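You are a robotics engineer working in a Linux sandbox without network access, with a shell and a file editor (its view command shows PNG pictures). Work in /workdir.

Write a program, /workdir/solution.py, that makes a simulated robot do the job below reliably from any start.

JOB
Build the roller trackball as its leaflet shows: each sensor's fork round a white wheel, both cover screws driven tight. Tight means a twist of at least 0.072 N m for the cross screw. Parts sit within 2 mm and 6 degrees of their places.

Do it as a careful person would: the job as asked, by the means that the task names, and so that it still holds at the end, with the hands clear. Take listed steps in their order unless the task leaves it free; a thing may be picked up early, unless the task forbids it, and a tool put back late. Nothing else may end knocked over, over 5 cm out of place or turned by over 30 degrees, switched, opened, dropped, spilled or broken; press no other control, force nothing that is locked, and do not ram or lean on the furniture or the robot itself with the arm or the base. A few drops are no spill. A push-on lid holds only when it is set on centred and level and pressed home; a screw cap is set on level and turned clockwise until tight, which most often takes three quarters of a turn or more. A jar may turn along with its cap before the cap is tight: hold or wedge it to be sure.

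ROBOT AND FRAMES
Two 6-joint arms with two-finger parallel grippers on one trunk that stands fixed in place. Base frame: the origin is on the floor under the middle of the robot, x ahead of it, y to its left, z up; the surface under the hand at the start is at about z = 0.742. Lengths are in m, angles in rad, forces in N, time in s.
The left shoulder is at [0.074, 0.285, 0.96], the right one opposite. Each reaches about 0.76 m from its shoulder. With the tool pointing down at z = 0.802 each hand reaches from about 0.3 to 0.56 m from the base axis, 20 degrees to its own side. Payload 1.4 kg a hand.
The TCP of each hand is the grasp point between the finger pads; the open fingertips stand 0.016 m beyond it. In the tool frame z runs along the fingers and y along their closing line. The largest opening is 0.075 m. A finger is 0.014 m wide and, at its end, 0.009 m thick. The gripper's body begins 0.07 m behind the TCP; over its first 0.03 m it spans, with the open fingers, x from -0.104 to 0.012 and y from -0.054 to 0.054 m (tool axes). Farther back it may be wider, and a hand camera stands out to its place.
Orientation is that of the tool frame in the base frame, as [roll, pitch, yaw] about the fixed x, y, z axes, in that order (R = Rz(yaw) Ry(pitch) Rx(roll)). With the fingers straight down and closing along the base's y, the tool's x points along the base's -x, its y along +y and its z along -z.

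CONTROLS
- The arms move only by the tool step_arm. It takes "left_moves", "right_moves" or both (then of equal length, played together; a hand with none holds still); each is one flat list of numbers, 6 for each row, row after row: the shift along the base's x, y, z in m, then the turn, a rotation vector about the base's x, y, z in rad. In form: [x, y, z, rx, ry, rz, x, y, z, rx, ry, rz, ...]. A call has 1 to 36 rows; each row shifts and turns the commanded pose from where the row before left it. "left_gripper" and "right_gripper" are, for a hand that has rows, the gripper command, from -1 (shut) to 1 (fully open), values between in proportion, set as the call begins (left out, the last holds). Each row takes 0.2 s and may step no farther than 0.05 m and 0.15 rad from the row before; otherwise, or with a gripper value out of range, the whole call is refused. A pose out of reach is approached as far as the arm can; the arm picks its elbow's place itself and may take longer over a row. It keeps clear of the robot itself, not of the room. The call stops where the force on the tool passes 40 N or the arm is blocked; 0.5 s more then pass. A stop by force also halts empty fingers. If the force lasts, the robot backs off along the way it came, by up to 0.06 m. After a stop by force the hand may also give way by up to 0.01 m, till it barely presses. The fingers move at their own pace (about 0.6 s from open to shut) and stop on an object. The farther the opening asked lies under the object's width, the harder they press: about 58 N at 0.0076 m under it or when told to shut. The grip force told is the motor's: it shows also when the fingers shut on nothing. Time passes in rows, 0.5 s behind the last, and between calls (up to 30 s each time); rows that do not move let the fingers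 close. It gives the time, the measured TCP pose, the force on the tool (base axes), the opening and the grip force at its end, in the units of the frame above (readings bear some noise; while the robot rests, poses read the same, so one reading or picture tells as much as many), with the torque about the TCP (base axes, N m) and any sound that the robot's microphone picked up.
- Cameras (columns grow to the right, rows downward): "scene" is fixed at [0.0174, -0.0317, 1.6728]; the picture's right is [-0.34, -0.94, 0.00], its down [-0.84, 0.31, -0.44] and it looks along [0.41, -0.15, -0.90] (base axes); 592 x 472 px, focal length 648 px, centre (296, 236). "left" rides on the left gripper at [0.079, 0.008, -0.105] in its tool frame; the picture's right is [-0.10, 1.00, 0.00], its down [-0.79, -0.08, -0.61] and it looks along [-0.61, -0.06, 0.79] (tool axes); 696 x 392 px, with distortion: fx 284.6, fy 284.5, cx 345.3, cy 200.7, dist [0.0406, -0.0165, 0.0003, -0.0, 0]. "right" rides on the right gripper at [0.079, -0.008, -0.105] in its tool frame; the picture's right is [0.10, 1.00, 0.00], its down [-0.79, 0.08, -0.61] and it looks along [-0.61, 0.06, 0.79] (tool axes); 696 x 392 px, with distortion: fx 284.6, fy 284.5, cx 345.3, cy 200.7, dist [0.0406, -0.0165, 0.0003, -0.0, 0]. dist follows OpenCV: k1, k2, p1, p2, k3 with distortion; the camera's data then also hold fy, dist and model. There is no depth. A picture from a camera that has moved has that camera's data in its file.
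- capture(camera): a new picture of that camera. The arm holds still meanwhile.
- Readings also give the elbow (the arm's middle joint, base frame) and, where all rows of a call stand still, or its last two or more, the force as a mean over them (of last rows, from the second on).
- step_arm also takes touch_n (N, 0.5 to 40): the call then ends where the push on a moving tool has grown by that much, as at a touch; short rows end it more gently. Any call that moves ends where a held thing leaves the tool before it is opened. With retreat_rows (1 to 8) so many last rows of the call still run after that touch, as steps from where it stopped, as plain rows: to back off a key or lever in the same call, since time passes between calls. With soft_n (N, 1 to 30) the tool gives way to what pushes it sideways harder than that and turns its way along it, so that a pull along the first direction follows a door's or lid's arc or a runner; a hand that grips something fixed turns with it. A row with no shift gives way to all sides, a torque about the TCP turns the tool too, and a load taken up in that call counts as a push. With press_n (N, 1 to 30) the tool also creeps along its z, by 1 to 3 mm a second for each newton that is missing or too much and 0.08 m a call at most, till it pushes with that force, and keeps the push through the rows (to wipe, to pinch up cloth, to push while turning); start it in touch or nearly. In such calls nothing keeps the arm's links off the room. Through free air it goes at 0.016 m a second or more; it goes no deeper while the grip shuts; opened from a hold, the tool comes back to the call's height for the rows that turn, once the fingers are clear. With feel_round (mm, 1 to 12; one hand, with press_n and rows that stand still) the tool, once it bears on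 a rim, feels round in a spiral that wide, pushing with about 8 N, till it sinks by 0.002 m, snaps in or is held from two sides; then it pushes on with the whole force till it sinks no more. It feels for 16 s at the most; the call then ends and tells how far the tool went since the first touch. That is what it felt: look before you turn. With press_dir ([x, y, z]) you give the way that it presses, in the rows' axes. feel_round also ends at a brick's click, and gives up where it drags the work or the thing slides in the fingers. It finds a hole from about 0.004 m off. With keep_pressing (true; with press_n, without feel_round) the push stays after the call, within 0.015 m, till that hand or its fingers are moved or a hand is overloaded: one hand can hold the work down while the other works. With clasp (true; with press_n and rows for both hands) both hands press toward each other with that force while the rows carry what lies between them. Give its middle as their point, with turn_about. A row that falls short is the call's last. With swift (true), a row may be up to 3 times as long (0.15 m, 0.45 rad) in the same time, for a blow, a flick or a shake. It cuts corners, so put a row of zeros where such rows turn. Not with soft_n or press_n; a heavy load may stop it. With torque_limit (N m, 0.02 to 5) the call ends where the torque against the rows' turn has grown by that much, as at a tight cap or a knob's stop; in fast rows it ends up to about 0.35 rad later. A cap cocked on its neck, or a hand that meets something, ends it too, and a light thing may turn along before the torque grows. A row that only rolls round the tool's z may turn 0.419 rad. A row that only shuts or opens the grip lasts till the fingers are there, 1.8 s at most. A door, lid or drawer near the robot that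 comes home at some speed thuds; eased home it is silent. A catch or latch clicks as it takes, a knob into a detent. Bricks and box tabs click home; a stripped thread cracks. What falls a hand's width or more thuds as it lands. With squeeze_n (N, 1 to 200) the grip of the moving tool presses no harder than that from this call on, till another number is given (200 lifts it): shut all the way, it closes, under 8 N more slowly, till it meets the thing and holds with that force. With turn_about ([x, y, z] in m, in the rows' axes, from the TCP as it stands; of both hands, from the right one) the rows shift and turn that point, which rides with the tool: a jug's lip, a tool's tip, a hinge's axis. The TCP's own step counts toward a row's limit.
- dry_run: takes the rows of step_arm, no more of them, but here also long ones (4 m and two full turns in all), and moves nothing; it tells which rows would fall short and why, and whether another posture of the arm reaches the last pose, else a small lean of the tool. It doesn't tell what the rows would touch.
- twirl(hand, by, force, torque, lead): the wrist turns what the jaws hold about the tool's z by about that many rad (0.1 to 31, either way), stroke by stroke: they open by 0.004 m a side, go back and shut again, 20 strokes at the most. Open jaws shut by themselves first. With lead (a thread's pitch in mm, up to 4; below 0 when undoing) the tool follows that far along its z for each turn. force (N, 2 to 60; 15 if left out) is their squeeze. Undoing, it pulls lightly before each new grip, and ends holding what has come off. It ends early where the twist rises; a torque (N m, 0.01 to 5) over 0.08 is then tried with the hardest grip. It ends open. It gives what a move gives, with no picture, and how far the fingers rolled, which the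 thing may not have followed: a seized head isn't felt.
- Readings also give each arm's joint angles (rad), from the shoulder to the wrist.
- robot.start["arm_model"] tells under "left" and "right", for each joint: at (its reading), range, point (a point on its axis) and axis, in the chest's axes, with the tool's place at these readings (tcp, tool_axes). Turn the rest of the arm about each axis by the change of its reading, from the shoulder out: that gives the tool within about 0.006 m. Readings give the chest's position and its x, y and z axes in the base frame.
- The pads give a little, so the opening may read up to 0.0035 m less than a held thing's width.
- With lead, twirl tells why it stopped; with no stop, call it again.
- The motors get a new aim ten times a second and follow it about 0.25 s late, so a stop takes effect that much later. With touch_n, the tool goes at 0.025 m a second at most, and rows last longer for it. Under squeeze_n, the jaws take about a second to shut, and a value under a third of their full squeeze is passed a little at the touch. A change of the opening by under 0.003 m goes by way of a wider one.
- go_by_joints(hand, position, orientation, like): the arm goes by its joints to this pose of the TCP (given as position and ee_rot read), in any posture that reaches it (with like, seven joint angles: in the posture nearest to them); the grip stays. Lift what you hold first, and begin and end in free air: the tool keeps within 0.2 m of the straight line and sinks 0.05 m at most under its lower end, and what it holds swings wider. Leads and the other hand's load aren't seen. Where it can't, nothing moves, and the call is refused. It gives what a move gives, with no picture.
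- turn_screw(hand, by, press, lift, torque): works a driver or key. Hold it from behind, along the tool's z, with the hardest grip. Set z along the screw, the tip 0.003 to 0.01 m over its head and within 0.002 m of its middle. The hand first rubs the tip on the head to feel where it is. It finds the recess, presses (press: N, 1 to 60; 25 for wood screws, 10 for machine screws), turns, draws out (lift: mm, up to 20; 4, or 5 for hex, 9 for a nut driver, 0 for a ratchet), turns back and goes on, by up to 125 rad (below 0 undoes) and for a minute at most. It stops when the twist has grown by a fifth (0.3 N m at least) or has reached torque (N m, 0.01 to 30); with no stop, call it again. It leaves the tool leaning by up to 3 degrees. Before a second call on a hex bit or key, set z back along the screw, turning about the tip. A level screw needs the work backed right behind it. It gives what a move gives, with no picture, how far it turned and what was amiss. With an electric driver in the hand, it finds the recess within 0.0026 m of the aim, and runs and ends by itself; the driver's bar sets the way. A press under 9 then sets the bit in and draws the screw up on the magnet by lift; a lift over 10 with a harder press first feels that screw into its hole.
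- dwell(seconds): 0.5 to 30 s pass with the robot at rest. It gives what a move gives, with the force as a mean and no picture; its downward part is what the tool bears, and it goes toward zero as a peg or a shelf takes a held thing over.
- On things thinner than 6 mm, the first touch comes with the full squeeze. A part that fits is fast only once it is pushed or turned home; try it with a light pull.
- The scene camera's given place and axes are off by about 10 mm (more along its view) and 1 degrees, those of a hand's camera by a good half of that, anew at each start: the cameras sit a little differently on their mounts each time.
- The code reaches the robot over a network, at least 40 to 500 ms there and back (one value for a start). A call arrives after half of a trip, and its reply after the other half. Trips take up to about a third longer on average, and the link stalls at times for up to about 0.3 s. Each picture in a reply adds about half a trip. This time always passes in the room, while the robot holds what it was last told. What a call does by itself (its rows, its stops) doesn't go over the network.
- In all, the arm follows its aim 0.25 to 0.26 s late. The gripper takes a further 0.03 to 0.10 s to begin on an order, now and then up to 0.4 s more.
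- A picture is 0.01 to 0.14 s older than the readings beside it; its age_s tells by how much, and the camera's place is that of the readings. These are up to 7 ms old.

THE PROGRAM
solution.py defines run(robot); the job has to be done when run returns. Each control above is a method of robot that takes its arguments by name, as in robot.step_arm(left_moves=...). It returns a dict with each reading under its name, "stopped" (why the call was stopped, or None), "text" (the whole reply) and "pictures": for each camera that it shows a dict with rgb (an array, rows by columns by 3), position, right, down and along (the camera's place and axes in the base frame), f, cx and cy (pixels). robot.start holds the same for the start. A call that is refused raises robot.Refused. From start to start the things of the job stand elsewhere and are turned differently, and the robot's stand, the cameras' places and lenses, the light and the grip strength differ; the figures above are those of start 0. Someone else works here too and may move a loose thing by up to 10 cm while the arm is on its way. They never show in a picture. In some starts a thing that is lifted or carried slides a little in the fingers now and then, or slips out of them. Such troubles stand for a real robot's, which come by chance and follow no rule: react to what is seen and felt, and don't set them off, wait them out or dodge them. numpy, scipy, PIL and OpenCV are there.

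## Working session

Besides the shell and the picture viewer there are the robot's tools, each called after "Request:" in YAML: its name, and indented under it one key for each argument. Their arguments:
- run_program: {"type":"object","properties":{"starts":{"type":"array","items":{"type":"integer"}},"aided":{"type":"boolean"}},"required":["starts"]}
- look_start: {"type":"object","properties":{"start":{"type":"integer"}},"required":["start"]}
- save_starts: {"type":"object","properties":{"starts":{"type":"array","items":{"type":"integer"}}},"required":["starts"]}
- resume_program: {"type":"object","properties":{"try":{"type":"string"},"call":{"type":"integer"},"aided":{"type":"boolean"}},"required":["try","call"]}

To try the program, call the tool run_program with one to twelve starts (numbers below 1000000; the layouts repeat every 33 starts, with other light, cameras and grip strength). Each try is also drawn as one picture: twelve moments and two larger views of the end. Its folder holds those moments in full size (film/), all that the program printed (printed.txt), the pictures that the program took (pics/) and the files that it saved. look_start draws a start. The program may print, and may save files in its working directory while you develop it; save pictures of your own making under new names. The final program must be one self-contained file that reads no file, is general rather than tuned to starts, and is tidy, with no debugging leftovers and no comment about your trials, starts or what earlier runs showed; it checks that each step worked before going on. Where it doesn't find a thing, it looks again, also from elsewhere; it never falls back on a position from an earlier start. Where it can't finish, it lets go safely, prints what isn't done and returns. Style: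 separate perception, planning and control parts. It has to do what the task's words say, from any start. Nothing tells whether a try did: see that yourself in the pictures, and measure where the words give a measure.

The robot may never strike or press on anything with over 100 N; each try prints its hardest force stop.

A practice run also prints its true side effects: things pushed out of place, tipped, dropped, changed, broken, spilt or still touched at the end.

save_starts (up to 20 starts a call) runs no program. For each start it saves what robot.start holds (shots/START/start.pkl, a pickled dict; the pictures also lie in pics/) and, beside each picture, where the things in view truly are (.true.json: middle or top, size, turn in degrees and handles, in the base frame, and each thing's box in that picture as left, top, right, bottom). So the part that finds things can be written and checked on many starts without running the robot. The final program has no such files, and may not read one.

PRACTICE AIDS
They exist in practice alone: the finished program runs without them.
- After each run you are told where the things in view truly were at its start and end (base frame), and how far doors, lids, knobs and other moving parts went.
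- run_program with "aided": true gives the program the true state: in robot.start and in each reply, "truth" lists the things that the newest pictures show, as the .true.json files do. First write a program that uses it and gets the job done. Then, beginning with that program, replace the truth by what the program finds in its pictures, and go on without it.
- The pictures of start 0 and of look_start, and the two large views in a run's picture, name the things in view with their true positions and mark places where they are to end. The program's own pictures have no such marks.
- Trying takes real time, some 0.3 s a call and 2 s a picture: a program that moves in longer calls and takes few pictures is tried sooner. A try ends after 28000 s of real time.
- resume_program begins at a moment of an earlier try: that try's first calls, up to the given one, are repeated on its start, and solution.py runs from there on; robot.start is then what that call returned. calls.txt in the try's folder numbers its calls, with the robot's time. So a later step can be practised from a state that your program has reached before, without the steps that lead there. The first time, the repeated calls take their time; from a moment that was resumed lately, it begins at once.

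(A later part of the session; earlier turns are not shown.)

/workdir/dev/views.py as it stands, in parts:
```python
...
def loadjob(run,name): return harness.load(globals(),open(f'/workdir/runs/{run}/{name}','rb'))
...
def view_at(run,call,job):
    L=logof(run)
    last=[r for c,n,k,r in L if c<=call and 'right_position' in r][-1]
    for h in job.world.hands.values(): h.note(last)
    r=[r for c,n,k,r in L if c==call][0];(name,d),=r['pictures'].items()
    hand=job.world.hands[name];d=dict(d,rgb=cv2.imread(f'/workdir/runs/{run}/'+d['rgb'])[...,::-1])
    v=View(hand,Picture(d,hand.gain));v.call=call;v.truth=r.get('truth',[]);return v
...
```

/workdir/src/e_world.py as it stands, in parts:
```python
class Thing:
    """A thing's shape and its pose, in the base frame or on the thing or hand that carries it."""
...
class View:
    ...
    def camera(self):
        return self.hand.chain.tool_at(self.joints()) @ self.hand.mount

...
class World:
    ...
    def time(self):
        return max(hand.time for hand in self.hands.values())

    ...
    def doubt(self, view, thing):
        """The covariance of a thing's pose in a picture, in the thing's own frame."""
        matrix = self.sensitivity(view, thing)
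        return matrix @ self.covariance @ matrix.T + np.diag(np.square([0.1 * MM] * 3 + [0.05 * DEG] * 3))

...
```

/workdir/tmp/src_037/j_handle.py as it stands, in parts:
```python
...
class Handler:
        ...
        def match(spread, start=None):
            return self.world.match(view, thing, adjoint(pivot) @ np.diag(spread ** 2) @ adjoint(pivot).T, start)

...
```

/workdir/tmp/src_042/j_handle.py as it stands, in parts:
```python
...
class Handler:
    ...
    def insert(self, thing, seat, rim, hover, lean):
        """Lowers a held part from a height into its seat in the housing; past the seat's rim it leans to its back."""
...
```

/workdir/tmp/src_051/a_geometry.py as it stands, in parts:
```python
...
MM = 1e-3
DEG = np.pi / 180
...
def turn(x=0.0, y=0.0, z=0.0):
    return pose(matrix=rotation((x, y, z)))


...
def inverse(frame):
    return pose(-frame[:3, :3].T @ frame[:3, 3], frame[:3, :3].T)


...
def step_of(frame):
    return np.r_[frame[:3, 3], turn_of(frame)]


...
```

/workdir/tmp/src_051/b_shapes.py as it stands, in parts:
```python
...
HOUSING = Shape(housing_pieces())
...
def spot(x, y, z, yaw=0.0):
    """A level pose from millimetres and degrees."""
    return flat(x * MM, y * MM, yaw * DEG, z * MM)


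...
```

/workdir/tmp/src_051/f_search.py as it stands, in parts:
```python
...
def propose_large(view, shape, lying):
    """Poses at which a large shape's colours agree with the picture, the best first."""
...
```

```bash
cd /workdir && python - <<'EOF'
import cv2,numpy as np,glob
fs=sorted(glob.glob('runs/051_start282/pics/*.png'))
print([f.split('/')[-1][:-4] for f in fs])
ims=[cv2.imread(f) for f in fs if f.split('/')[-1][:3] in ('075','079','085','098','108','119')]
cv2.imwrite('tmp/v.png',np.vstack([np.hstack(ims[i:i+2]) for i in range(0,len(ims)-1,2)]))
EOF
```

```text
['000_left', '000_right', '000_scene', '006_right', '010_right', '013_right', '017_right', '020_right', '024_right', '030_left', '033_left', '037_left', '044_right', '048_right', '052_right', '059_left', '061_left', '075_left', '079_left', '085_left', '095_right', '098_right', '101_right', '105_right', '108_right', '111_right', '119_left', '122_left', '125_left', '130_left', '132_left', '138_left', '143_left', '144_right', '152_right', '155_right', '158_right', '161_right', '164_right', '168_right', '173_left', '176_left', '179_left', '185_left', '186_right', '193_right', '196_right', '199_right', '203_right', '206_right', '209_right', '214_left', '217_left', '221_left', '227_left', '228_right', '237_right', '240_right', '243_right', '246_right', '250_right', '253_right', '260_left', '263_left', '266_left', '272_left', '273_right', '282_right', '285_right', '288_right', '291_right', '294_right', '297_right', '303_left', '306_left', '309_left', '315_left', '316_right', '325_right', '328_right', '331_right', '334_right', '337_right', '340_right', '345_left', '348_left', '351_left', '357_left', '358_right', '366_right', '370_right', '373_right', '376_right', '379_right', '382_right', '389_left', '392_left',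 '395_left', '401_left', '402_right', '410_right', '413_right', '416_right', '420_right', '423_right', '426_right', '431_left', '434_left', '437_left', '443_left', '444_right', '446_left', '447_right', '459_left', '460_right', '472_right', '475_right', '478_right', '481_right', '484_right', '487_right', '490_right', '494_right', '499_left', '502_left', '505_left', '508_left', '514_right', '517_right', '520_right', '524_right', '527_right', '530_right', '533_right', '540_left', '543_left', '546_left', '551_right']
```

View /workdir/tmp/v.png

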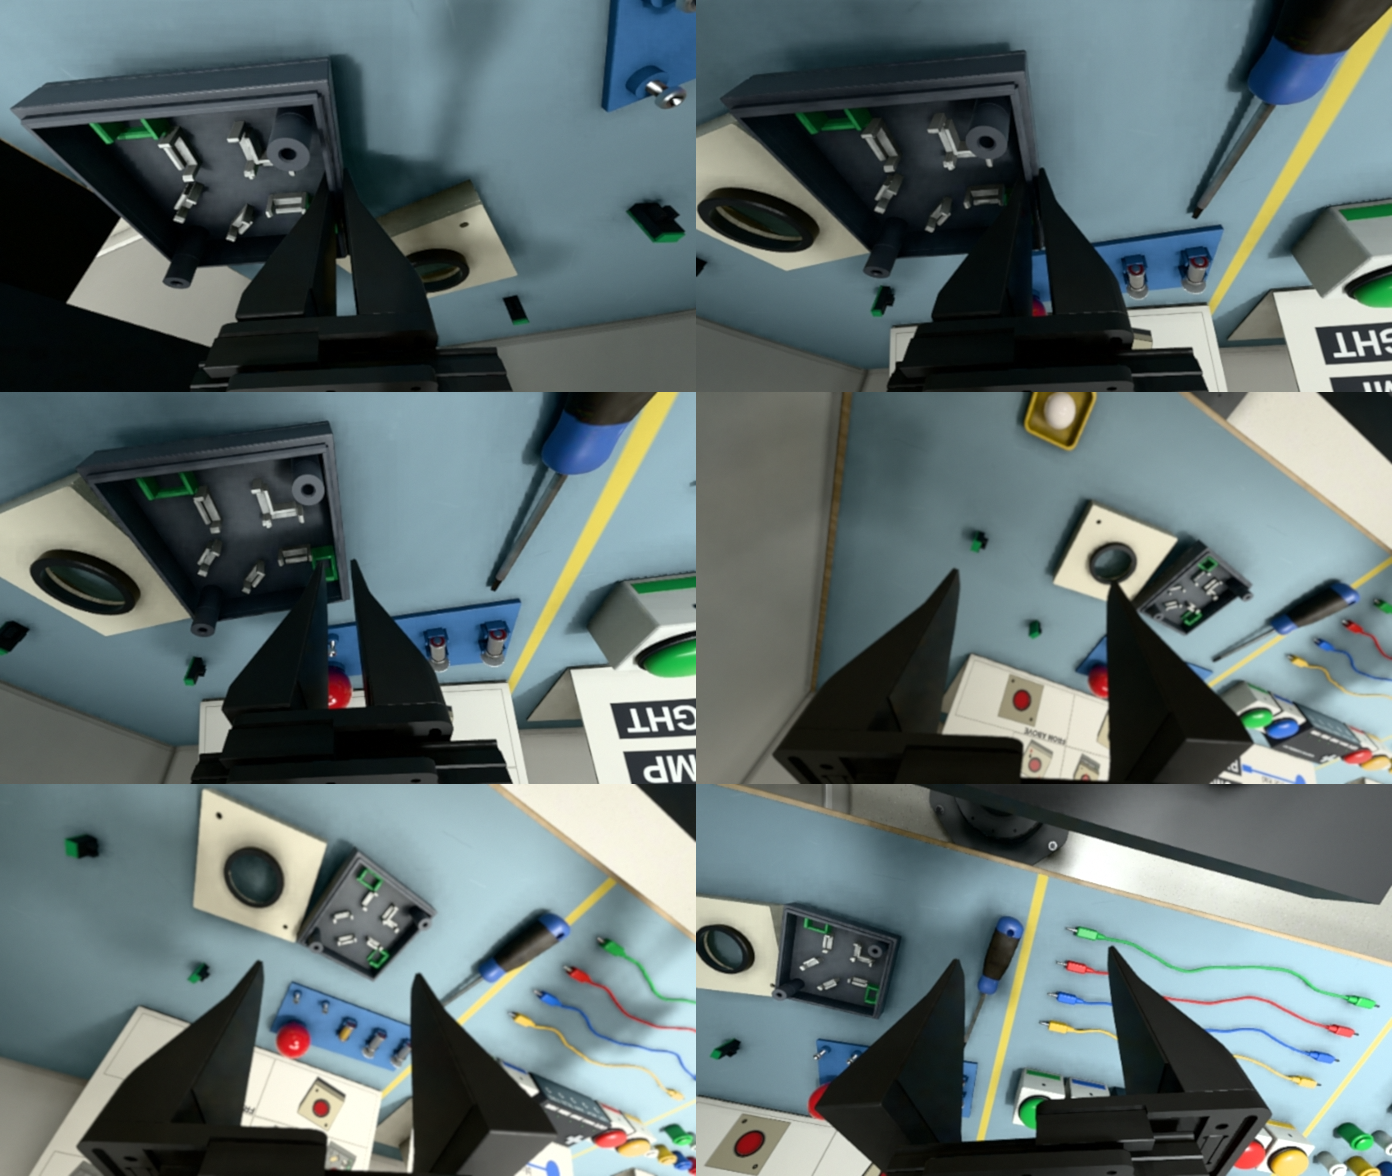

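```bash
cd /workdir && cat > tmp/t126.py <<'EOF'
import sys;sys.path.insert(0,'/workdir/dev')
from views import *
six=lambda e:np.round(np.r_[e[:3]*1e3,np.degrees(e[3:])],1)
job=loadjob('r051_start282','ck_s_125.pkl')
w,s=job.world,job.survey;h=w.things['housing']
import time
for v in [view_at('r051_start282',c,job) for c in (95,98,101,105,108,111,119,122)]:
    props=propose_large(v,HOUSING,np.eye(4))
    if not props: continue
    t0=time.time()
    f=props[0];t=Thing('housing',HOUSING,f)
    sp=w.doubt(v,t)+s.PROPOSED+np.diag(np.square([4*MM,4*MM,6*MM,8*DEG,8*DEG,0]))
    out=[]
    for side in range(0,360,90):
      for lean in (6,12):
        st=f@spot(0,0,0,side)@spot(0,55,0)@turn(x=-lean*DEG)@spot(0,-55,0)@spot(0,0,0,-side)
        fit=w.match(v,t,sp,inverse(v.camera())@st,6);out.append((fit.count,fit.share,side,lean,six(step_of(v.camera()@fit.frame))))
    print(v.call,v.hand.name,*[f"{c:.0f} {sh:.2f} {sd} {l} {x}" for c,sh,sd,l,x in sorted(out,key=lambda o:-o[0])[:2]],round(time.time()-t0,1))
EOF
python tmp/t126.py; sed -n 43,72p runs/r051_start282/trace.txt; grep -n "def place_housing" -A42 src/k_job.py; grep -n "def lay_down" -A32 src/j_handle.py
```

```text
95 right 166 0.10 90 6 [ 137.8 -221.9  743.4   -1.5   -0.9  -89.4] 149 0.10 0 6 [ 137.9 -230.4  741.2   -0.7    0.   -89.4] 2.9
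98 right 1073 0.58 0 6 [360.1 -49.  749.1  -8.6  -1.7  -6.9] 1041 0.56 270 6 [360.1 -48.7 748.7  -8.6  -1.7  -7. ] 3.4
101 right 1191 0.59 270 6 [360.  -49.8 750.5  -8.7  -1.7  -7.1] 1184 0.60 0 6 [360.  -50.  750.6  -8.8  -1.8  -7.1] 3.0
105 right 491 0.57 270 6 [360.  -48.7 751.5  -7.9  -1.3  -6.8] 486 0.56 180 12 [360.  -48.8 751.7  -8.   -1.4  -6.8] 1.8
108 right 1066 0.55 0 6 [358.6 -48.7 751.2  -8.5  -1.2  -6.8] 1064 0.55 270 6 [358.7 -48.7 751.2  -8.5  -1.2  -6.8] 3.3
111 right 1035 0.53 90 6 [358.5 -48.8 751.   -8.3  -2.   -7. ] 1035 0.53 270 6 [358.5 -48.8 751.   -8.3  -1.9  -7. ] 3.2
119 left 1315 0.78 90 6 [358.4 -49.1 750.2  -8.5  -1.8  -7.1] 1308 0.78 0 12 [358.4 -49.1 750.2  -8.5  -1.8  -7.1] 3.2
122 left 1076 0.73 0 12 [358.1 -50.  749.8  -8.7  -1.9  -7.2] 813 0.55 0 6 [360.  -51.5 746.1  -8.   -3.9  -6.7] 2.9
== 1 place the housing
  take housing left tool z [-0.06, -0.16, -0.98] x [0.37, 0.91, -0.17]
  #50 r move15 err [-0.0 -0.0 0.0 0.0 0.0 0.0] at [ 260. -340.  980.]
  #52 l move22 err [-0.0 -0.0 -0.0 -0.0 0.0 0.0] at [355.  -40.  802.6]
  #59 obs cover ok 0.70 n348 [3.3 4.5 -0.1 0.9 -0.2 -0.1]
  #59 obs housing ok 0.56 n906 [0.9 -0.4 -0.2 -0.0 -0.1 0.1]
  #60 l move9 err [-0.0 -0.0 -0.0 -0.0 0.0 0.0] at [355.4 -40.4 767.7]
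  #61 obs housing ok 0.49 n751 [0.5 -1.4 -0.4 -0.2 0.0 -0.1]
  #62 l move1 err [-0.0 -0.0 -0.0 -0.0 0.0 0.0] at [355.4 -40.3 767.7]
  #63 jaws None -> 4.7 NoneN
  #64 l move7 err [-0.0 -0.0 -0.0 -0.0 0.0 0.0] at [355.3 -40.4 787.6]
  #75 held housing 0.52 n708 | 0.52 n708 -> [-0.6 -0.0 -0.6 0.0 -0.2 0.0]
  #77 l move25 err [-0.0 -0.0 0.0 -0.0 0.0 -0.0] at [353.2  13.1 786.7]
  DIVERGES [5.0 -6.6 6.5 -1.6 -1.1 0.0]
  #79 obs cover ok 0.73 n244 [-1.4 -0.4 3.0 -0.1 0.5 0.1]
  #79 obs screwdriver ok 0.67 n138 [-0.5 0.6 -0.1 0.0 0.4 -0.3]
  #79 held housing 0.13 n179 | 0.19 n259 -> [1.0 0.1 6.0 -0.3 -0.3 0.1]
  #80 l move4 err [-0.0 -0.0 0.0 -0.0 0.0 -0.0] at [353.2  13.2 776.8]
  #81 l move5 push err [-0.0 -0.0 0.0 -0.0 0.0 -0.0] at [353.2  13.2 771.8]
  #82 jaws 0.0137 -> 13.7 NoneN
  #83 l move9 err [-0.0 -0.0 0.0 -0.0 0.0 -0.0] at [353.2  13.1 806.8]
  DIVERGES [3.4 -7.6 3.8 -1.6 -0.9 0.2]
  #85 obs cover ok 0.63 n361 [0.3 0.5 -1.3 0.0 -0.1 -0.1]
  #85 obs rest ok 0.74 n437 [0.0 -0.2 0.4 0.2 0.0 0.1]
  #85 obs screwdriver ok 0.70 n143 [0.5 0.4 -0.2 0.0 -0.1 -0.2]
  #85 obs housing FAIL 0.28 n440 [9.2 -9.4 8.6 -2.0 -1.0 1.7]
  #85 obs housing FAIL 0.03 n49 [-2.6 0.8 -0.0 -0.0 -0.0 0.2]
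!! #85 place the housing: the housing is not where it was expected
   in place_housing > lay_down > locate
  #86 l move5 err [-0.0 -0.0 0.0 -0.0 0.0 -0.0] at [357.    5.6 863.2]
154:    def place_housing(self):
155-        """Turns and shifts the housing, where that brings its seats within easier reach."""
156-        housing = self.things["housing"]
157-        groups = [(self.of_kind(shape), self.SEATS[shape]) for shape in (ENCODER, IDLER, SENSOR)]
158-        for _ in range(6):
159-            poses, costs, obstacles = self.planner.stations(housing, groups)
160-            best = costs.argmin()
161-            if obstacles[best] and costs[best] + 5 < costs[0] and housing.carrier is None:
162-                part = obstacles[best][0]
163-                self.regrip(part, poses[best] @ self.SEATS[part.shape], [Thing("station", HOUSING, poses[best])])
164-                continue
165-            cost, hand, grip, index = self.planner.transfer(housing, poses, costs + [np.inf if things else 0 for things in obstacles])
166-            if cost + 5 > costs[0] and housing.carrier is None:
167-                return
168-            self.take(self.feasible((cost, hand), housing)[1], housing, grip, self.HOUSING_LIFT)
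169-            self.lay_down(housing, poses[index], self.HOUSING_LIFT)
170-            if costs[index] < costs[best] + 5:
171-                return
172-
173-    def fit_all(self, *shapes):
174-        for shape in shapes:
175-            while any(part.seat is None for part in self.of_kind(shape)):
176-                self.fit_one_of(shape)
177-
178-    def fit_one_of(self, shape):
179-        """Brings one of the loose parts of a kind to one of the empty seats."""
180-        housing, kind = self.things["housing"], self.of_kind(shape)
181-        parts = [part for part in kind if part.seat is None]
182-        seats = [seat for seat in self.SEATS[shape] if not any(
183-            part.seat is not None and np.allclose(part.seat[:3, 3], seat[:3, 3]) for part in kind)]
184-        turns = np.array(symmetries_of(shape))
185-
186-        def plan(part, seat):
187-            return self.planner.transfer(part, housing.where() @ seat @ turns, lift=Fitting.ENTRIES[shape][1] * MM)
188-
189-        costs = np.array([[min(plan(part, seat)[0], 30) for seat in seats] for part in parts])
190-        order = min(itertools.permutations(range(len(seats))), key=lambda order: costs[range(len(parts)), order].sum())
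191-        first = min(range(len(parts)), key=lambda k: (not isinstance(parts[k].carrier, Hand), costs[k, order[k]]))
192-        part, seat = parts[first], seats[order[first]]
193-        for limit in (9 if shape is SENSOR else 50, 50) if shape is not BALL and not isinstance(part.carrier, Thing) else ():
194-            if plan(part, seat)[0] > limit:
195-                self.regrip(part, housing.where() @ seat @ turns)
196-        _, hand, grip, _ = self.feasible(plan(part, seat), part)
208:    def lay_down(self, thing, place, lift=Planner.HOVER):
209-        """Sets a held thing down on the table, and looks where it has come to lie."""
210-        arm = self.use(thing.carrier)
211-        self.travel(arm, shift(z=lift) @ place @ inverse(thing.frame), drop=lift + 3 * MM)
212-        view = self.look(arm)
213-        if not thing.grip.play:
214-            self.check_held(view, thing)
215-        goal = place @ inverse(thing.frame)
216-        arm.slide(shift(z=4 * MM) @ goal)
217-        arm.slide(shift(z=-1 * MM) @ goal, pace=1.5 * MM, push=1.0)
218-        self.release(arm, thing, None)
219-        if thing.grip.play and thing.shape in RESTINGS:
220-            self.examine(thing, apply(thing.where(), thing.shape.corners).mean(0))
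221-        if thing.lost:
222-            raise Missing(thing)
223-        self.locate(arm, thing, insist=not thing.grip.play)
224-
225-    def watchers(self, arm, tip, drop):
226-        """An arm that holds a thing over the housing, and the other arm if that can be brought to watch from the side."""
227-        helper = self.arms[self.world.other(arm.hand).name]
228-        descent = arm.line([shift(y=np.sign(helper.chain.base[1]) * 0.018, z=-drop - 0.012) @ arm.hand.where()], 0.02)
229-        for tool in itertools.islice(self.planner.side_views(arm.held(), tip, drop), 8):
230-            for stations in self.planner.ways(helper.hand, helper.chain.solve(tool))[:2]:
231-                path = helper.course(stations)
232-                if self.allowed((helper, path), (arm, descent)):
233-                    helper.follow(path, opening=0.075)
234-                    return [arm, helper]
235-        return [arm]
236-
237-    def watch_housing(self, arms, hidden=False):
238-        """Pictures of the housing from some arms; one of them has to show it, unless the cover hides it."""
239-        housing = self.things["housing"]
240-        views = [self.look(arm, housing) for arm in arms]
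```

```bash
cd /workdir && sed -n 1,215p src/j_handle.py
```

```text
def spiral(attempt, spacing):
    """Where to aim, beside the believed place, after some attempts that have missed."""
    return spacing * np.sqrt(attempt) * np.array([np.cos(2.4 * attempt), np.sin(2.4 * attempt), 0])


def is_seated(shape, frame, seat):
    """Whether a shape at a pose fills, near enough, the space that it does in its seat."""
    return cKDTree(apply(seat, shape.points)).query(apply(frame, shape.corners))[0].max() < 2.8 * MM


class Missing(Trouble):
    """A thing is not where it was believed to be."""

    def __init__(self, thing):
        super().__init__(f"the {thing.name} is not where it was expected")
        thing.lose()


class Handler:
    """The skills that the steps of the job are made of: looking, taking, fitting and laying down."""

    OUTLOOKS = dict(right=[(0.25, -0.34, 0.97, 0, -14), (0.33, -0.34, 0.97, 0, 0), (0.41, -0.34, 0.97, 0, 17),
                           (0.41, -0.13, 0.97, 0, 17), (0.33, -0.13, 0.96, 0, 0), (0.25, -0.13, 0.97, 0, -14)],
                    left=[(0.25, 0.12, 0.97, 0, -14), (0.33, 0.12, 0.96, 0, 0), (0.41, 0.12, 0.97, 0, 17)])
    PARKS = dict(left=tool_down(0.25, 0.42, 0.98, 20), right=tool_down(0.26, -0.34, 0.98))
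    MEETING = flat(0.40, 0.07, 60 * DEG, 0.9) @ turn(y=25 * DEG) @ turn(x=-20 * DEG)
    RUN_UPS = dict(left=0.06, right=0.1)
    OFFERED = np.array([4 * MM, 4 * MM, 4 * MM, 1 * DEG, 1.5 * DEG, 1.5 * DEG])
    IN_JAWS = np.array([0.6 * MM, 0.15 * MM, 0.6 * MM, 0.4 * DEG, 0.6 * DEG, 0.4 * DEG])
    SLIPPED = np.array([3 * MM, 0.3 * MM, 3 * MM, 1 * DEG, 5 * DEG, 1 * DEG])
    COCKED = np.array([0.6 * MM, 0.3 * MM, 0.6 * MM, 10 * DEG, 4 * DEG, 0.4 * DEG])
    IN_SEAT = np.array([1.2 * MM, 1.2 * MM, 1.0 * MM, 1.5 * DEG, 1.5 * DEG, 2 * DEG])

    def __init__(self, robot):
        self.robot, self.world = robot, World(robot.start)
        self.things = self.world.things
        self.survey = Survey(self.world)
        self.planner = Planner(self.world, self.survey)
        self.arms = {name: Arm(robot, self.world, name) for name in HANDS}
        self.surveys = 0

    def allowed(self, *moves):
        """Whether the robot, which keeps clear of itself, would let some arms follow their paths one after the other."""
        rows = [(arm, row) for arm, path in moves for row in arm.outline(path, 24 // len(moves))]
        plan = {arm.name + "_moves": np.concatenate([row * (mover is arm) for mover, row in rows]).tolist() for arm, _ in moves}
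        return "fall short" not in self.robot.dry_run(**plan)["text"]

    def travel(self, arm, goal, opening=None, drop=0.0):
        """Takes a hand to a pose by a clear way, provided that it could drop by some height from there."""
        arm.resync()
        joints = arm.chain.solve(goal)
        descent = list(arm.chain.solve(np.array([shift(z=-share * drop) @ goal for share in (0.5, 1)]))) if drop else []
        for stations in self.planner.ways(arm.hand, joints):
            path = arm.course(stations)
            if self.allowed((arm, path + descent)):
                return arm.follow(path, opening=None if arm.held() else opening)
        self.planner.barred.append((arm.hand, joints))
        raise Barred(f"no clear way for the {arm.name} hand")

    def regain(self, arm):
        """After a trouble: notes whether the hand has lost its load, and brings it into free air."""
        thing = arm.held()
        if thing and arm.hand.opening < 0.55 * thing.grip.width:
            thing.lose()
        if arm.cramped:
            self.planner.barred += 2 * [(arm.hand, arm.hand.joints())]
            arm.cramped = False
        if arm.adrift or arm.hand.where()[2, 3] < TABLE + 0.07:
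            clear = arm.chain.solve(shift(z=0.012) @ arm.hand.where())
            arm.follow(arm.course([clear, self.planner.lifted(arm.hand, clear, 0.04)]))
        arm.resync()

    def give_way(self, arm):
        """Moves a hand that is well above the table a little away from the other arm."""
        own, other = (apply(hand.where(), hand.chain.wrist) for hand in (arm.hand, self.world.other(arm.hand)))
        away, aside = unit((own - other) * [1, 1, 0]), unit(arm.chain.base * [0, 1, 0])
        for way in (away, aside, away + aside) if arm.hand.where()[2, 3] > TABLE + 0.09 and not arm.held() else ():
            with contextlib.suppress(Trouble):
                return arm.slide(pose(0.03 * (unit(way) + 0.2 * UP)) @ arm.hand.where())

    def park(self, arm):
        if np.linalg.norm(gap_between(arm.hand.where(), self.PARKS[arm.name])[:3]) > 0.04:
            self.travel(arm, self.PARKS[arm.name], 0.075)

    def use(self, hand):
        """The arm of a hand, once the other arm is out of its way."""
        self.park(self.arms[self.world.other(hand).name])
        return self.arms[hand.name]

    def look_around(self):
        """Surveys the table with both hand cameras, from other places each time."""
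        views, (aside, swivel) = [], [(0, 0), (0.04, 20), (0.02, -20)][self.surveys % 3]
        self.surveys += 1
        for name, outlooks in self.OUTLOOKS.items():
            arm = self.use(self.world.hands[name])
            for x, y, z, yaw, pitch in outlooks:
                goal = arm.chain.tool_at(arm.hand.true_of(arm.chain.solve(tool_down(x, y + aside, z, yaw + swivel, pitch))))
                with contextlib.suppress(Barred):
                    self.travel(arm, goal, 0.075)
                    views.append(arm.view())
        self.survey.take_in(views)

    def look(self, arm, wanted=None):
        """Takes a picture and learns from the large things that it shows, and last from a wanted thing on the table."""
        view = arm.view()
        self.world.age(view)
        for thing in self.survey.landmarks():
            if thing is not wanted and not thing.lost and view.shows(apply(thing.where(), thing.shape.points)).mean() > 0.45:
                self.world.observe(view, thing, least=0.53)
        if wanted:
            self.world.seek(view, wanted)
        return view

    def vantages(self, place, skipped=0):
        """Brings an empty hand to one good pose after another for a close look at a place, and gives its arm each time."""
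        for hand, tool in itertools.islice(self.planner.vantages(place), skipped, 8):
            if not self.arms[hand.name].held():
                try:
                    self.travel(self.use(hand), tool, 0.075)
                except Barred:
                    continue
                yield self.arms[hand.name]

    def examine(self, thing, place, hints=()):
        """Looks at a place from up to three sides, until it is clear whether a lost part lies there, and how."""
        views = []
        for arm in self.vantages(place, max(self.surveys - 1, 0) % 2):
            views.append(self.look(arm))
            if not self.survey.recognise(views[-2:], thing, place, hints) or len(views) > 2:
                break
            place = place if thing.lost else apply(thing.where(), thing.shape.corners).mean(0)
        if thing.shape is COVER and not thing.lost:
            self.survey.find_holes(thing, views)

    def locate(self, arm, thing, insist=True):
        """Looks at a thing that lies on the table or on another thing; a glinting screw is placed by what bears it."""
        view = self.look(arm, thing.root())
        if thing.root() not in view.seen and insist:
            raise Missing(thing.root())
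        if thing.shape is SENSOR and thing.carrier is None and insist:
            scores = [likeness(view, view.tints, SENSOR, inverse(view.camera()) @ thing.where() @ turn(z=yaw * DEG), 5)[0] for yaw in (0, 90, 180, 270)]
            if scores[0] < max(0.35, max(scores) - 0.12):
                raise Missing(thing)
        if thing.carrier and thing.shape is not SCREW and not self.world.inspect(view, thing, self.IN_SEAT) and insist:
            raise Missing(thing)

    def check_held(self, view, thing, fresh=False):
        """Measures how a thing sits in the jaws, and returns whether it shows; once that is known, only a clear slip counts."""
        pivot, believed = inverse(thing.frame) @ spot(0, 0, 11), inverse(view.camera()) @ thing.where()
        firm, loose = (adjoint(pivot) @ np.diag(spread ** 2) @ adjoint(pivot).T
                       for spread in (self.IN_JAWS, self.COCKED if thing.shape is SCREW else self.SLIPPED))
        if thing.shape is SCREW:
            fits = [self.world.match(view, thing, loose, believed @ pivot @ turn(x=sideways * DEG, y=forward * DEG) @ inverse(pivot))
                    for sideways in (0, -6, 6, -12, 12) for forward in (0, -10, 10)]
            fit = max(fits, key=lambda fit: fit.count - (np.linalg.norm(step_of(inverse(believed) @ fit.frame)[3:]) / (5 * DEG)) ** 2)
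        else:
            near = self.world.match(view, thing, firm)
            far = (self.world.match if near.share > 0.45 else self.world.search)(view, thing, loose)
            fit = far if far.count > 1.35 * near.count and far.share > (0.33 if thing.shape is DRIVER else 0.5) else near
        fit = fit if fit.share > 0.3 else Fit(believed)
        step = step_of(inverse(believed) @ fit.frame)
        if fresh or step @ fit.information @ step > 80:
            # A single camera tells poorly how far away a small thing is.
            depth = np.r_[unit(inverse(fit.frame)[:3, 3]) * 2 * MM, 0, 0, 0]
            thing.correct(step)
            self.world.enrol(thing, np.linalg.inv(np.linalg.inv(loose) + fit.information / 4) + np.outer(depth, depth))
        return fit.share > 0

    def take(self, hand, thing, grip, lift=Planner.HOVER):
        """Picks a thing up, and checks that it is in the hand."""
        if thing.carrier is hand:
            return
        arm, carrier = self.use(hand), thing.carrier
        if carrier is None:
            self.world.loosen(thing, [1 * MM, 1 * MM, 0, 0, 0, 0.5 * DEG])
        self.travel(arm, shift(z=Planner.HOVER) @ thing.where() @ grip.frame, grip.opening, Planner.HOVER + 3 * MM)
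        self.locate(arm, thing)
        arm.slide(shift(z=14 * MM) @ thing.where() @ grip.frame, thing.where() @ grip.frame)
        self.locate(arm, thing, insist=False)
        arrived = arm.trim(thing.where() @ grip.frame, np.array([0, 0, 11 * MM]), 20 * MM, 0.35 * MM if thing.shape is SCREW else 0.6 * MM)
        if not (arrived and arm.grasp(grip)):
            self.planner.barred += [] if arrived else [(hand, hand.joints())]
            arm.rise(Planner.HOVER)
            grip.cost += 2
            raise Missing(thing) if arrived or carrier is None else Trouble(f"something keeps the hand from the {thing.name}")
        if carrier:
            self.world.loosen(thing.root(), [1 * MM, 1 * MM, 0, 0, 0, 0.5 * DEG])
        start = hand.where()
        thing.hold(hand, grip, thing.where())
        self.world.enrol(thing, self.IN_JAWS)
        arm.slide(shift(z=8 * MM) @ start, shift(z=lift) @ start)
        if thing.shape is not SCREW and not grip.play and not self.check_held(arm.view(), thing, fresh=True) and thing.shape is not BALL:
            arm.slide(shift(z=6 * MM) @ start, start, pace=3 * MM)
            self.release(arm, thing, carrier)
            grip.cost += 4
            raise Trouble(f"the {thing.name} did not sit in the hand as expected")

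    def release(self, arm, thing, carrier):
        """Opens the jaws and lifts the hand off a thing."""
        arm.set_jaws(thing.grip.opening)
        if carrier is None:
            thing.frame, thing.carrier = levelled(thing.where(), resting_of(thing)), None
            self.world.set_down(thing, 2 * MM)
        else:
            thing.hand_over(carrier)
        arm.slide(shift(z=14 * MM) @ arm.hand.where(), shift(z=Planner.HOVER) @ arm.hand.where())

    def lay_down(self, thing, place, lift=Planner.HOVER):
        """Sets a held thing down on the table, and looks where it has come to lie."""
        arm = self.use(thing.carrier)
        self.travel(arm, shift(z=lift) @ place @ inverse(thing.frame), drop=lift + 3 * MM)
        view = self.look(arm)
        if not thing.grip.play:
            self.check_held(view, thing)
        goal = place @ inverse(thing.frame)
```

```bash
cd /workdir && sed -n 1,153p src/k_job.py; sed -n 196,288p src/k_job.py
```

```text
class Job(Handler):
    """The steps of the leaflet."""

    SEATS = {ENCODER: ENCODER_SEATS, IDLER: [IDLER_SEAT], SENSOR: SENSOR_SEATS, BALL: [BALL_SEAT], COVER: [COVER_SEAT],
             SCREW: SCREW_SEATS}
    # How the small parts show from high up: class of colour, height over the table, and least and greatest area (square mm).
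    BLOBS = {BALL: (RED, 0.03, (1100, 3200)), SENSOR: (GREEN, 0.022, (50, 800)), IDLER: (OTHER, 0.01, (100, 600)),
             ENCODER: (DARK, 0.01, (150, 1200)), SCREW: (DARK, 0.005, (40, 350))}
    HOUSING_LIFT = 0.02
    PATIENCE = 1900  # seconds after which a step is not begun again

    def __init__(self, robot):
        super().__init__(robot)
        for name, shape in (("housing", HOUSING), ("cover", COVER), ("rest", LOADED_REST), ("screwdriver", DRIVER),
                            ("ball", BALL), ("sensor 1", SENSOR), ("sensor 2", SENSOR)):
            self.things[name] = Thing(name, shape)
        self.driver_place = self.driver_grip = None
        self.screwings = []

    def steps(self):
        return [("find the parts", self.find_parts),
                ("place the housing", self.place_housing),
                ("fit the encoder rollers", lambda: self.fit_all(ENCODER)),
                ("fit the idler roller", lambda: self.fit_all(ENCODER, IDLER)),
                ("fit the sensors", self.fit_sensors),
                ("set the ball in", lambda: self.fit_all(BALL)),
                ("put the cover on", self.close),
                ("put the screws in", lambda: self.fit_all(SCREW)),
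                ("drive the screws tight", self.drive_screws),
                ("put the screwdriver back", self.return_driver),
                ("take the hands clear", self.withdraw)]

    def attempt(self, name, step):
        """Runs a step, again after each trouble; returns whether it was done."""
        self.planner.barred.clear()
        begun = self.world.time()
        for count in itertools.takewhile(lambda _: self.world.time() < begun + self.PATIENCE, range(10)):
            try:
                if count:
                    self.recover(count > 2)
                step()
                return True
            except (Trouble, ArithmeticError, LookupError, ValueError) as trouble:
                print(f"{name}: {trouble}")
        return False

    def recover(self, apart):
        """Brings the hands into free air, or well apart, and finds again what is no longer where it was."""
        arms = list(self.arms.values())
        for arm in 2 * arms:
            try:
                self.regain(arm)
            except Trouble:
                self.give_way(arm)
                apart = True
        for arm in 2 * arms * apart:
            with contextlib.suppress(Trouble):
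                self.park(arm)
        for arm in arms:
            self.regain(arm)
        self.find_parts()

    def give_up(self):
        """Sets down what the hands hold, and takes them clear."""
        for count, arm in itertools.product(range(3), self.arms.values()):
            with contextlib.suppress(Trouble):
                self.regain(arm)
                if arm.held() is self.things["screwdriver"] and not count:
                    self.return_driver()
                if arm.held():
                    self.put_away(arm.held())
                self.park(arm)

    def of_kind(self, shape):
        return [thing for thing in self.things.values() if thing.shape is shape]

    def lost(self):
        return [thing for thing in self.things.values() if thing.lost]

    def find_parts(self):
        """Finds the things whose places are not known: first where they were last, then all over the table."""
        for thing in self.lost():
            if thing.shape in RESTINGS and thing.frame[2, 3] > 0 and not (self.find_on_rest(thing) or self.find_in_seat(thing)):
                self.find_again(thing)
        if not self.lost() and all(hand.anchored for hand in self.world.hands.values()):
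            return
        self.look_around()
        for rest in self.of_kind(LOADED_REST) if not self.things["rest"].lost else ():
            rest.shape = REST
            for name, shape, frame in zip(("encoder roller 1", "encoder roller 2", "idler roller", "screw 1", "screw 2"),
                                          (ENCODER, ENCODER, IDLER, SCREW, SCREW), ROLLER_RESTS + SCREW_RESTS):
                self.things[name] = Thing(name, shape, frame, rest)
                self.things[name].cradle = frame
        if not any(thing.lost for thing in self.survey.landmarks()):
            self.survey.chart()
            for thing in self.lost():
                self.find_small(thing)
            self.survey.chart()
        if self.lost():
            raise Trouble("cannot find the " + " and the ".join(thing.name for thing in self.lost()))
        if not all(hand.anchored for hand in self.world.hands.values()):
            raise Trouble("one of the hands has not seen any of the parts")

    def find_on_rest(self, part):
        """Looks whether a lost part that has not been taken yet is on the rest after all."""
        rest, scores = self.things["rest"], []
        if part.cradle is None or rest.lost:
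            return False
        for arm in itertools.islice(self.vantages((rest.where() @ part.cradle)[:3, 3]), 2):
            view = self.look(arm, rest)
            if rest in view.seen:
                scores.append(likeness(view, view.tints, part.shape, inverse(view.camera()) @ rest.where() @ part.cradle, 2)[0])
        if np.mean(scores or 0) > 0.55 + 0.03 * part.losses:
            part.carrier, part.frame, part.lost = rest, part.cradle, False
        return not part.lost

    def find_in_seat(self, part):
        """Looks from elsewhere whether a part that did not seem to be in its seat shows clearly there."""
        housing, last = self.things["housing"], part.frame
        if part.seat is None or housing.lost:
            return False
        for arm in itertools.islice(self.vantages((housing.where() @ part.seat)[:3, 3]), 2):
            part.carrier, part.frame, part.lost, part.confirmed = housing, part.seat, False, False
            with contextlib.suppress(Missing):
                self.check_seats([arm], [part])
            if part.confirmed:
                return True
            part.carrier, part.frame, part.lost = None, last, True
        return False

    def find_again(self, part):
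        """Looks for a part round its last place; it may turn out to be in its seat after all."""
        housing, seat = self.things["housing"], part.seat
        hints = [part.where()] + ([] if seat is None else [housing.where() @ seat])
        self.examine(part, np.r_[part.where()[:2, 3], TABLE + 0.02], hints)
        if part.lost:
            return
        part.seat = None
        if seat is not None and is_seated(part.shape, inverse(housing.where()) @ part.where(), seat):
            part.carrier, part.frame, part.seat, part.confirmed = housing, seat, seat, True

    def find_small(self, part):
        """Takes a close look at the blobs of a part's colour, those near its last place first, until it is found."""
        places = [place for place in self.survey.blobs(*self.BLOBS[part.shape]) if all(
            np.linalg.norm((known.where()[:3, 3] - place)[:2]) > 15 * MM for known in self.world.present() if known.shape not in LARGE)]
        if part.frame[2, 3] > 0:
            places.sort(key=lambda place: np.linalg.norm((part.where()[:3, 3] - place)[:2]) > 0.13)
        for place in places[:6]:
            self.examine(part, place)
            if not part.lost:
                part.seat = None
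                return

        _, hand, grip, _ = self.feasible(plan(part, seat), part)
        self.take(hand, part, grip)
        Fitting(self, part, seat @ turns[self.feasible(plan(part, seat), part)[3]]).run()

    def fit_sensors(self):
        """Fits the sensors, and looks again at what has not shown clearly in its seat, before the ball and the cover hide it."""
        self.fit_all(ENCODER, IDLER, SENSOR)
        housing, drawn_out = self.things["housing"], any(sensor.entries > 1 for sensor in self.of_kind(SENSOR))
        doubtful = [part for part in self.things.values() if part.carrier is housing
                    and (not part.confirmed or drawn_out and part.shape is ENCODER)]
        for arm in itertools.islice(self.vantages(apply(housing.where(), 0.04 * UP)), bool(doubtful)):
            self.check_seats([arm], doubtful)

    def close(self):
        """Puts the cover on; from then on the housing and all that is in it count as one thing."""
        self.fit_all(COVER)
        housing = self.things["housing"]
        for part in [part for part in self.things.values() if part.carrier is housing]:
            del self.things[part.name]
        housing.shape = CLOSED

    def drive_screws(self):
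        """The left hand picks the screwdriver up, and the right hand takes it over from behind and turns it."""
        driver = self.things["screwdriver"]
        if self.driver_place is None:
            self.driver_place = driver.where()
            self.screwings = [Screwing(self, screw) for screw in self.of_kind(SCREW)]

        def plan():
            return self.planner.transfer(driver, [self.MEETING], lift=0, hands=["left"])

        if driver.carrier is None or driver.grip.play:
            if not np.isfinite(plan()[0]):
                self.return_driver()
            _, hand, self.driver_grip, _ = self.feasible(plan(), driver)
            self.take(hand, driver, self.driver_grip)
        for screwing in [screwing for screwing in self.screwings if not screwing.tight]:
            if driver.carrier.name == "right" and driver.has_slid():
                self.pass_over(driver, self.driver_grip)
            if driver.carrier.name == "left":
                self.pass_over(driver, DRIVING_GRIP)
            screwing.run()

    def return_driver(self):
        driver = self.things["screwdriver"]
        if driver.carrier is None:
            astray = gap_between(driver.where(), self.driver_place)
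            if np.linalg.norm(astray[:3]) < 0.015 and np.linalg.norm(astray[3:]) < 10 * DEG:
                return
            _, hand, grip, _ = self.feasible(self.planner.transfer(driver, [self.driver_place], exact=False), driver)
            self.take(hand, driver, grip)
        elif np.allclose(driver.grip.frame, DRIVING_GRIP.frame):
            self.pass_over(driver, self.driver_grip)
        self.lay_down(driver, self.driver_place)

    def withdraw(self):
        for arm in self.arms.values():
            self.park(arm)

    @staticmethod
    def feasible(plan, thing):
        if not np.isfinite(plan[0]):
            raise Trouble(f"there is no room or reach to move the {thing.name}")
        return plan

    def regrip(self, part, seats, reserved=()):
        """Sets a part down where it can be taken by a grip that suits one of some seats."""
        poses, onward = self.planner.relay(part, seats, reserved)
        _, hand, grip, index = self.feasible(self.planner.transfer(part, poses, onward, exact=False), part)
        self.take(hand, part, grip)
        self.lay_down(part, poses[index])

    def put_away(self, thing):
        """Sets a held thing down on bare table, the way up that it hangs."""
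        lying = pose(np.zeros(3), thing.where()[:3, :3])
        lying = shift(z=-apply(lying, thing.shape.corners)[:, 2].min()) @ lying
        poses = self.planner.free_poses(thing, self.planner.neighbours(thing), lying)
        index = self.feasible(self.planner.transfer(thing, poses, exact=False), thing)[3]
        arm = self.use(thing.carrier)
        self.travel(arm, shift(z=Planner.HOVER) @ poses[index] @ inverse(thing.frame))
        arm.slide(poses[index] @ inverse(thing.frame), pace=3 * MM)
        self.release(arm, thing, None)


def run(robot):
    job = Job(robot)
    steps = job.steps()
    for index, (name, step) in enumerate(steps):
        if not job.attempt(name, step):
            job.give_up()
            print("Not done: " + "; ".join(name for name, _ in steps[index:]) + ".")
            return
    print("The trackball is built.")
```

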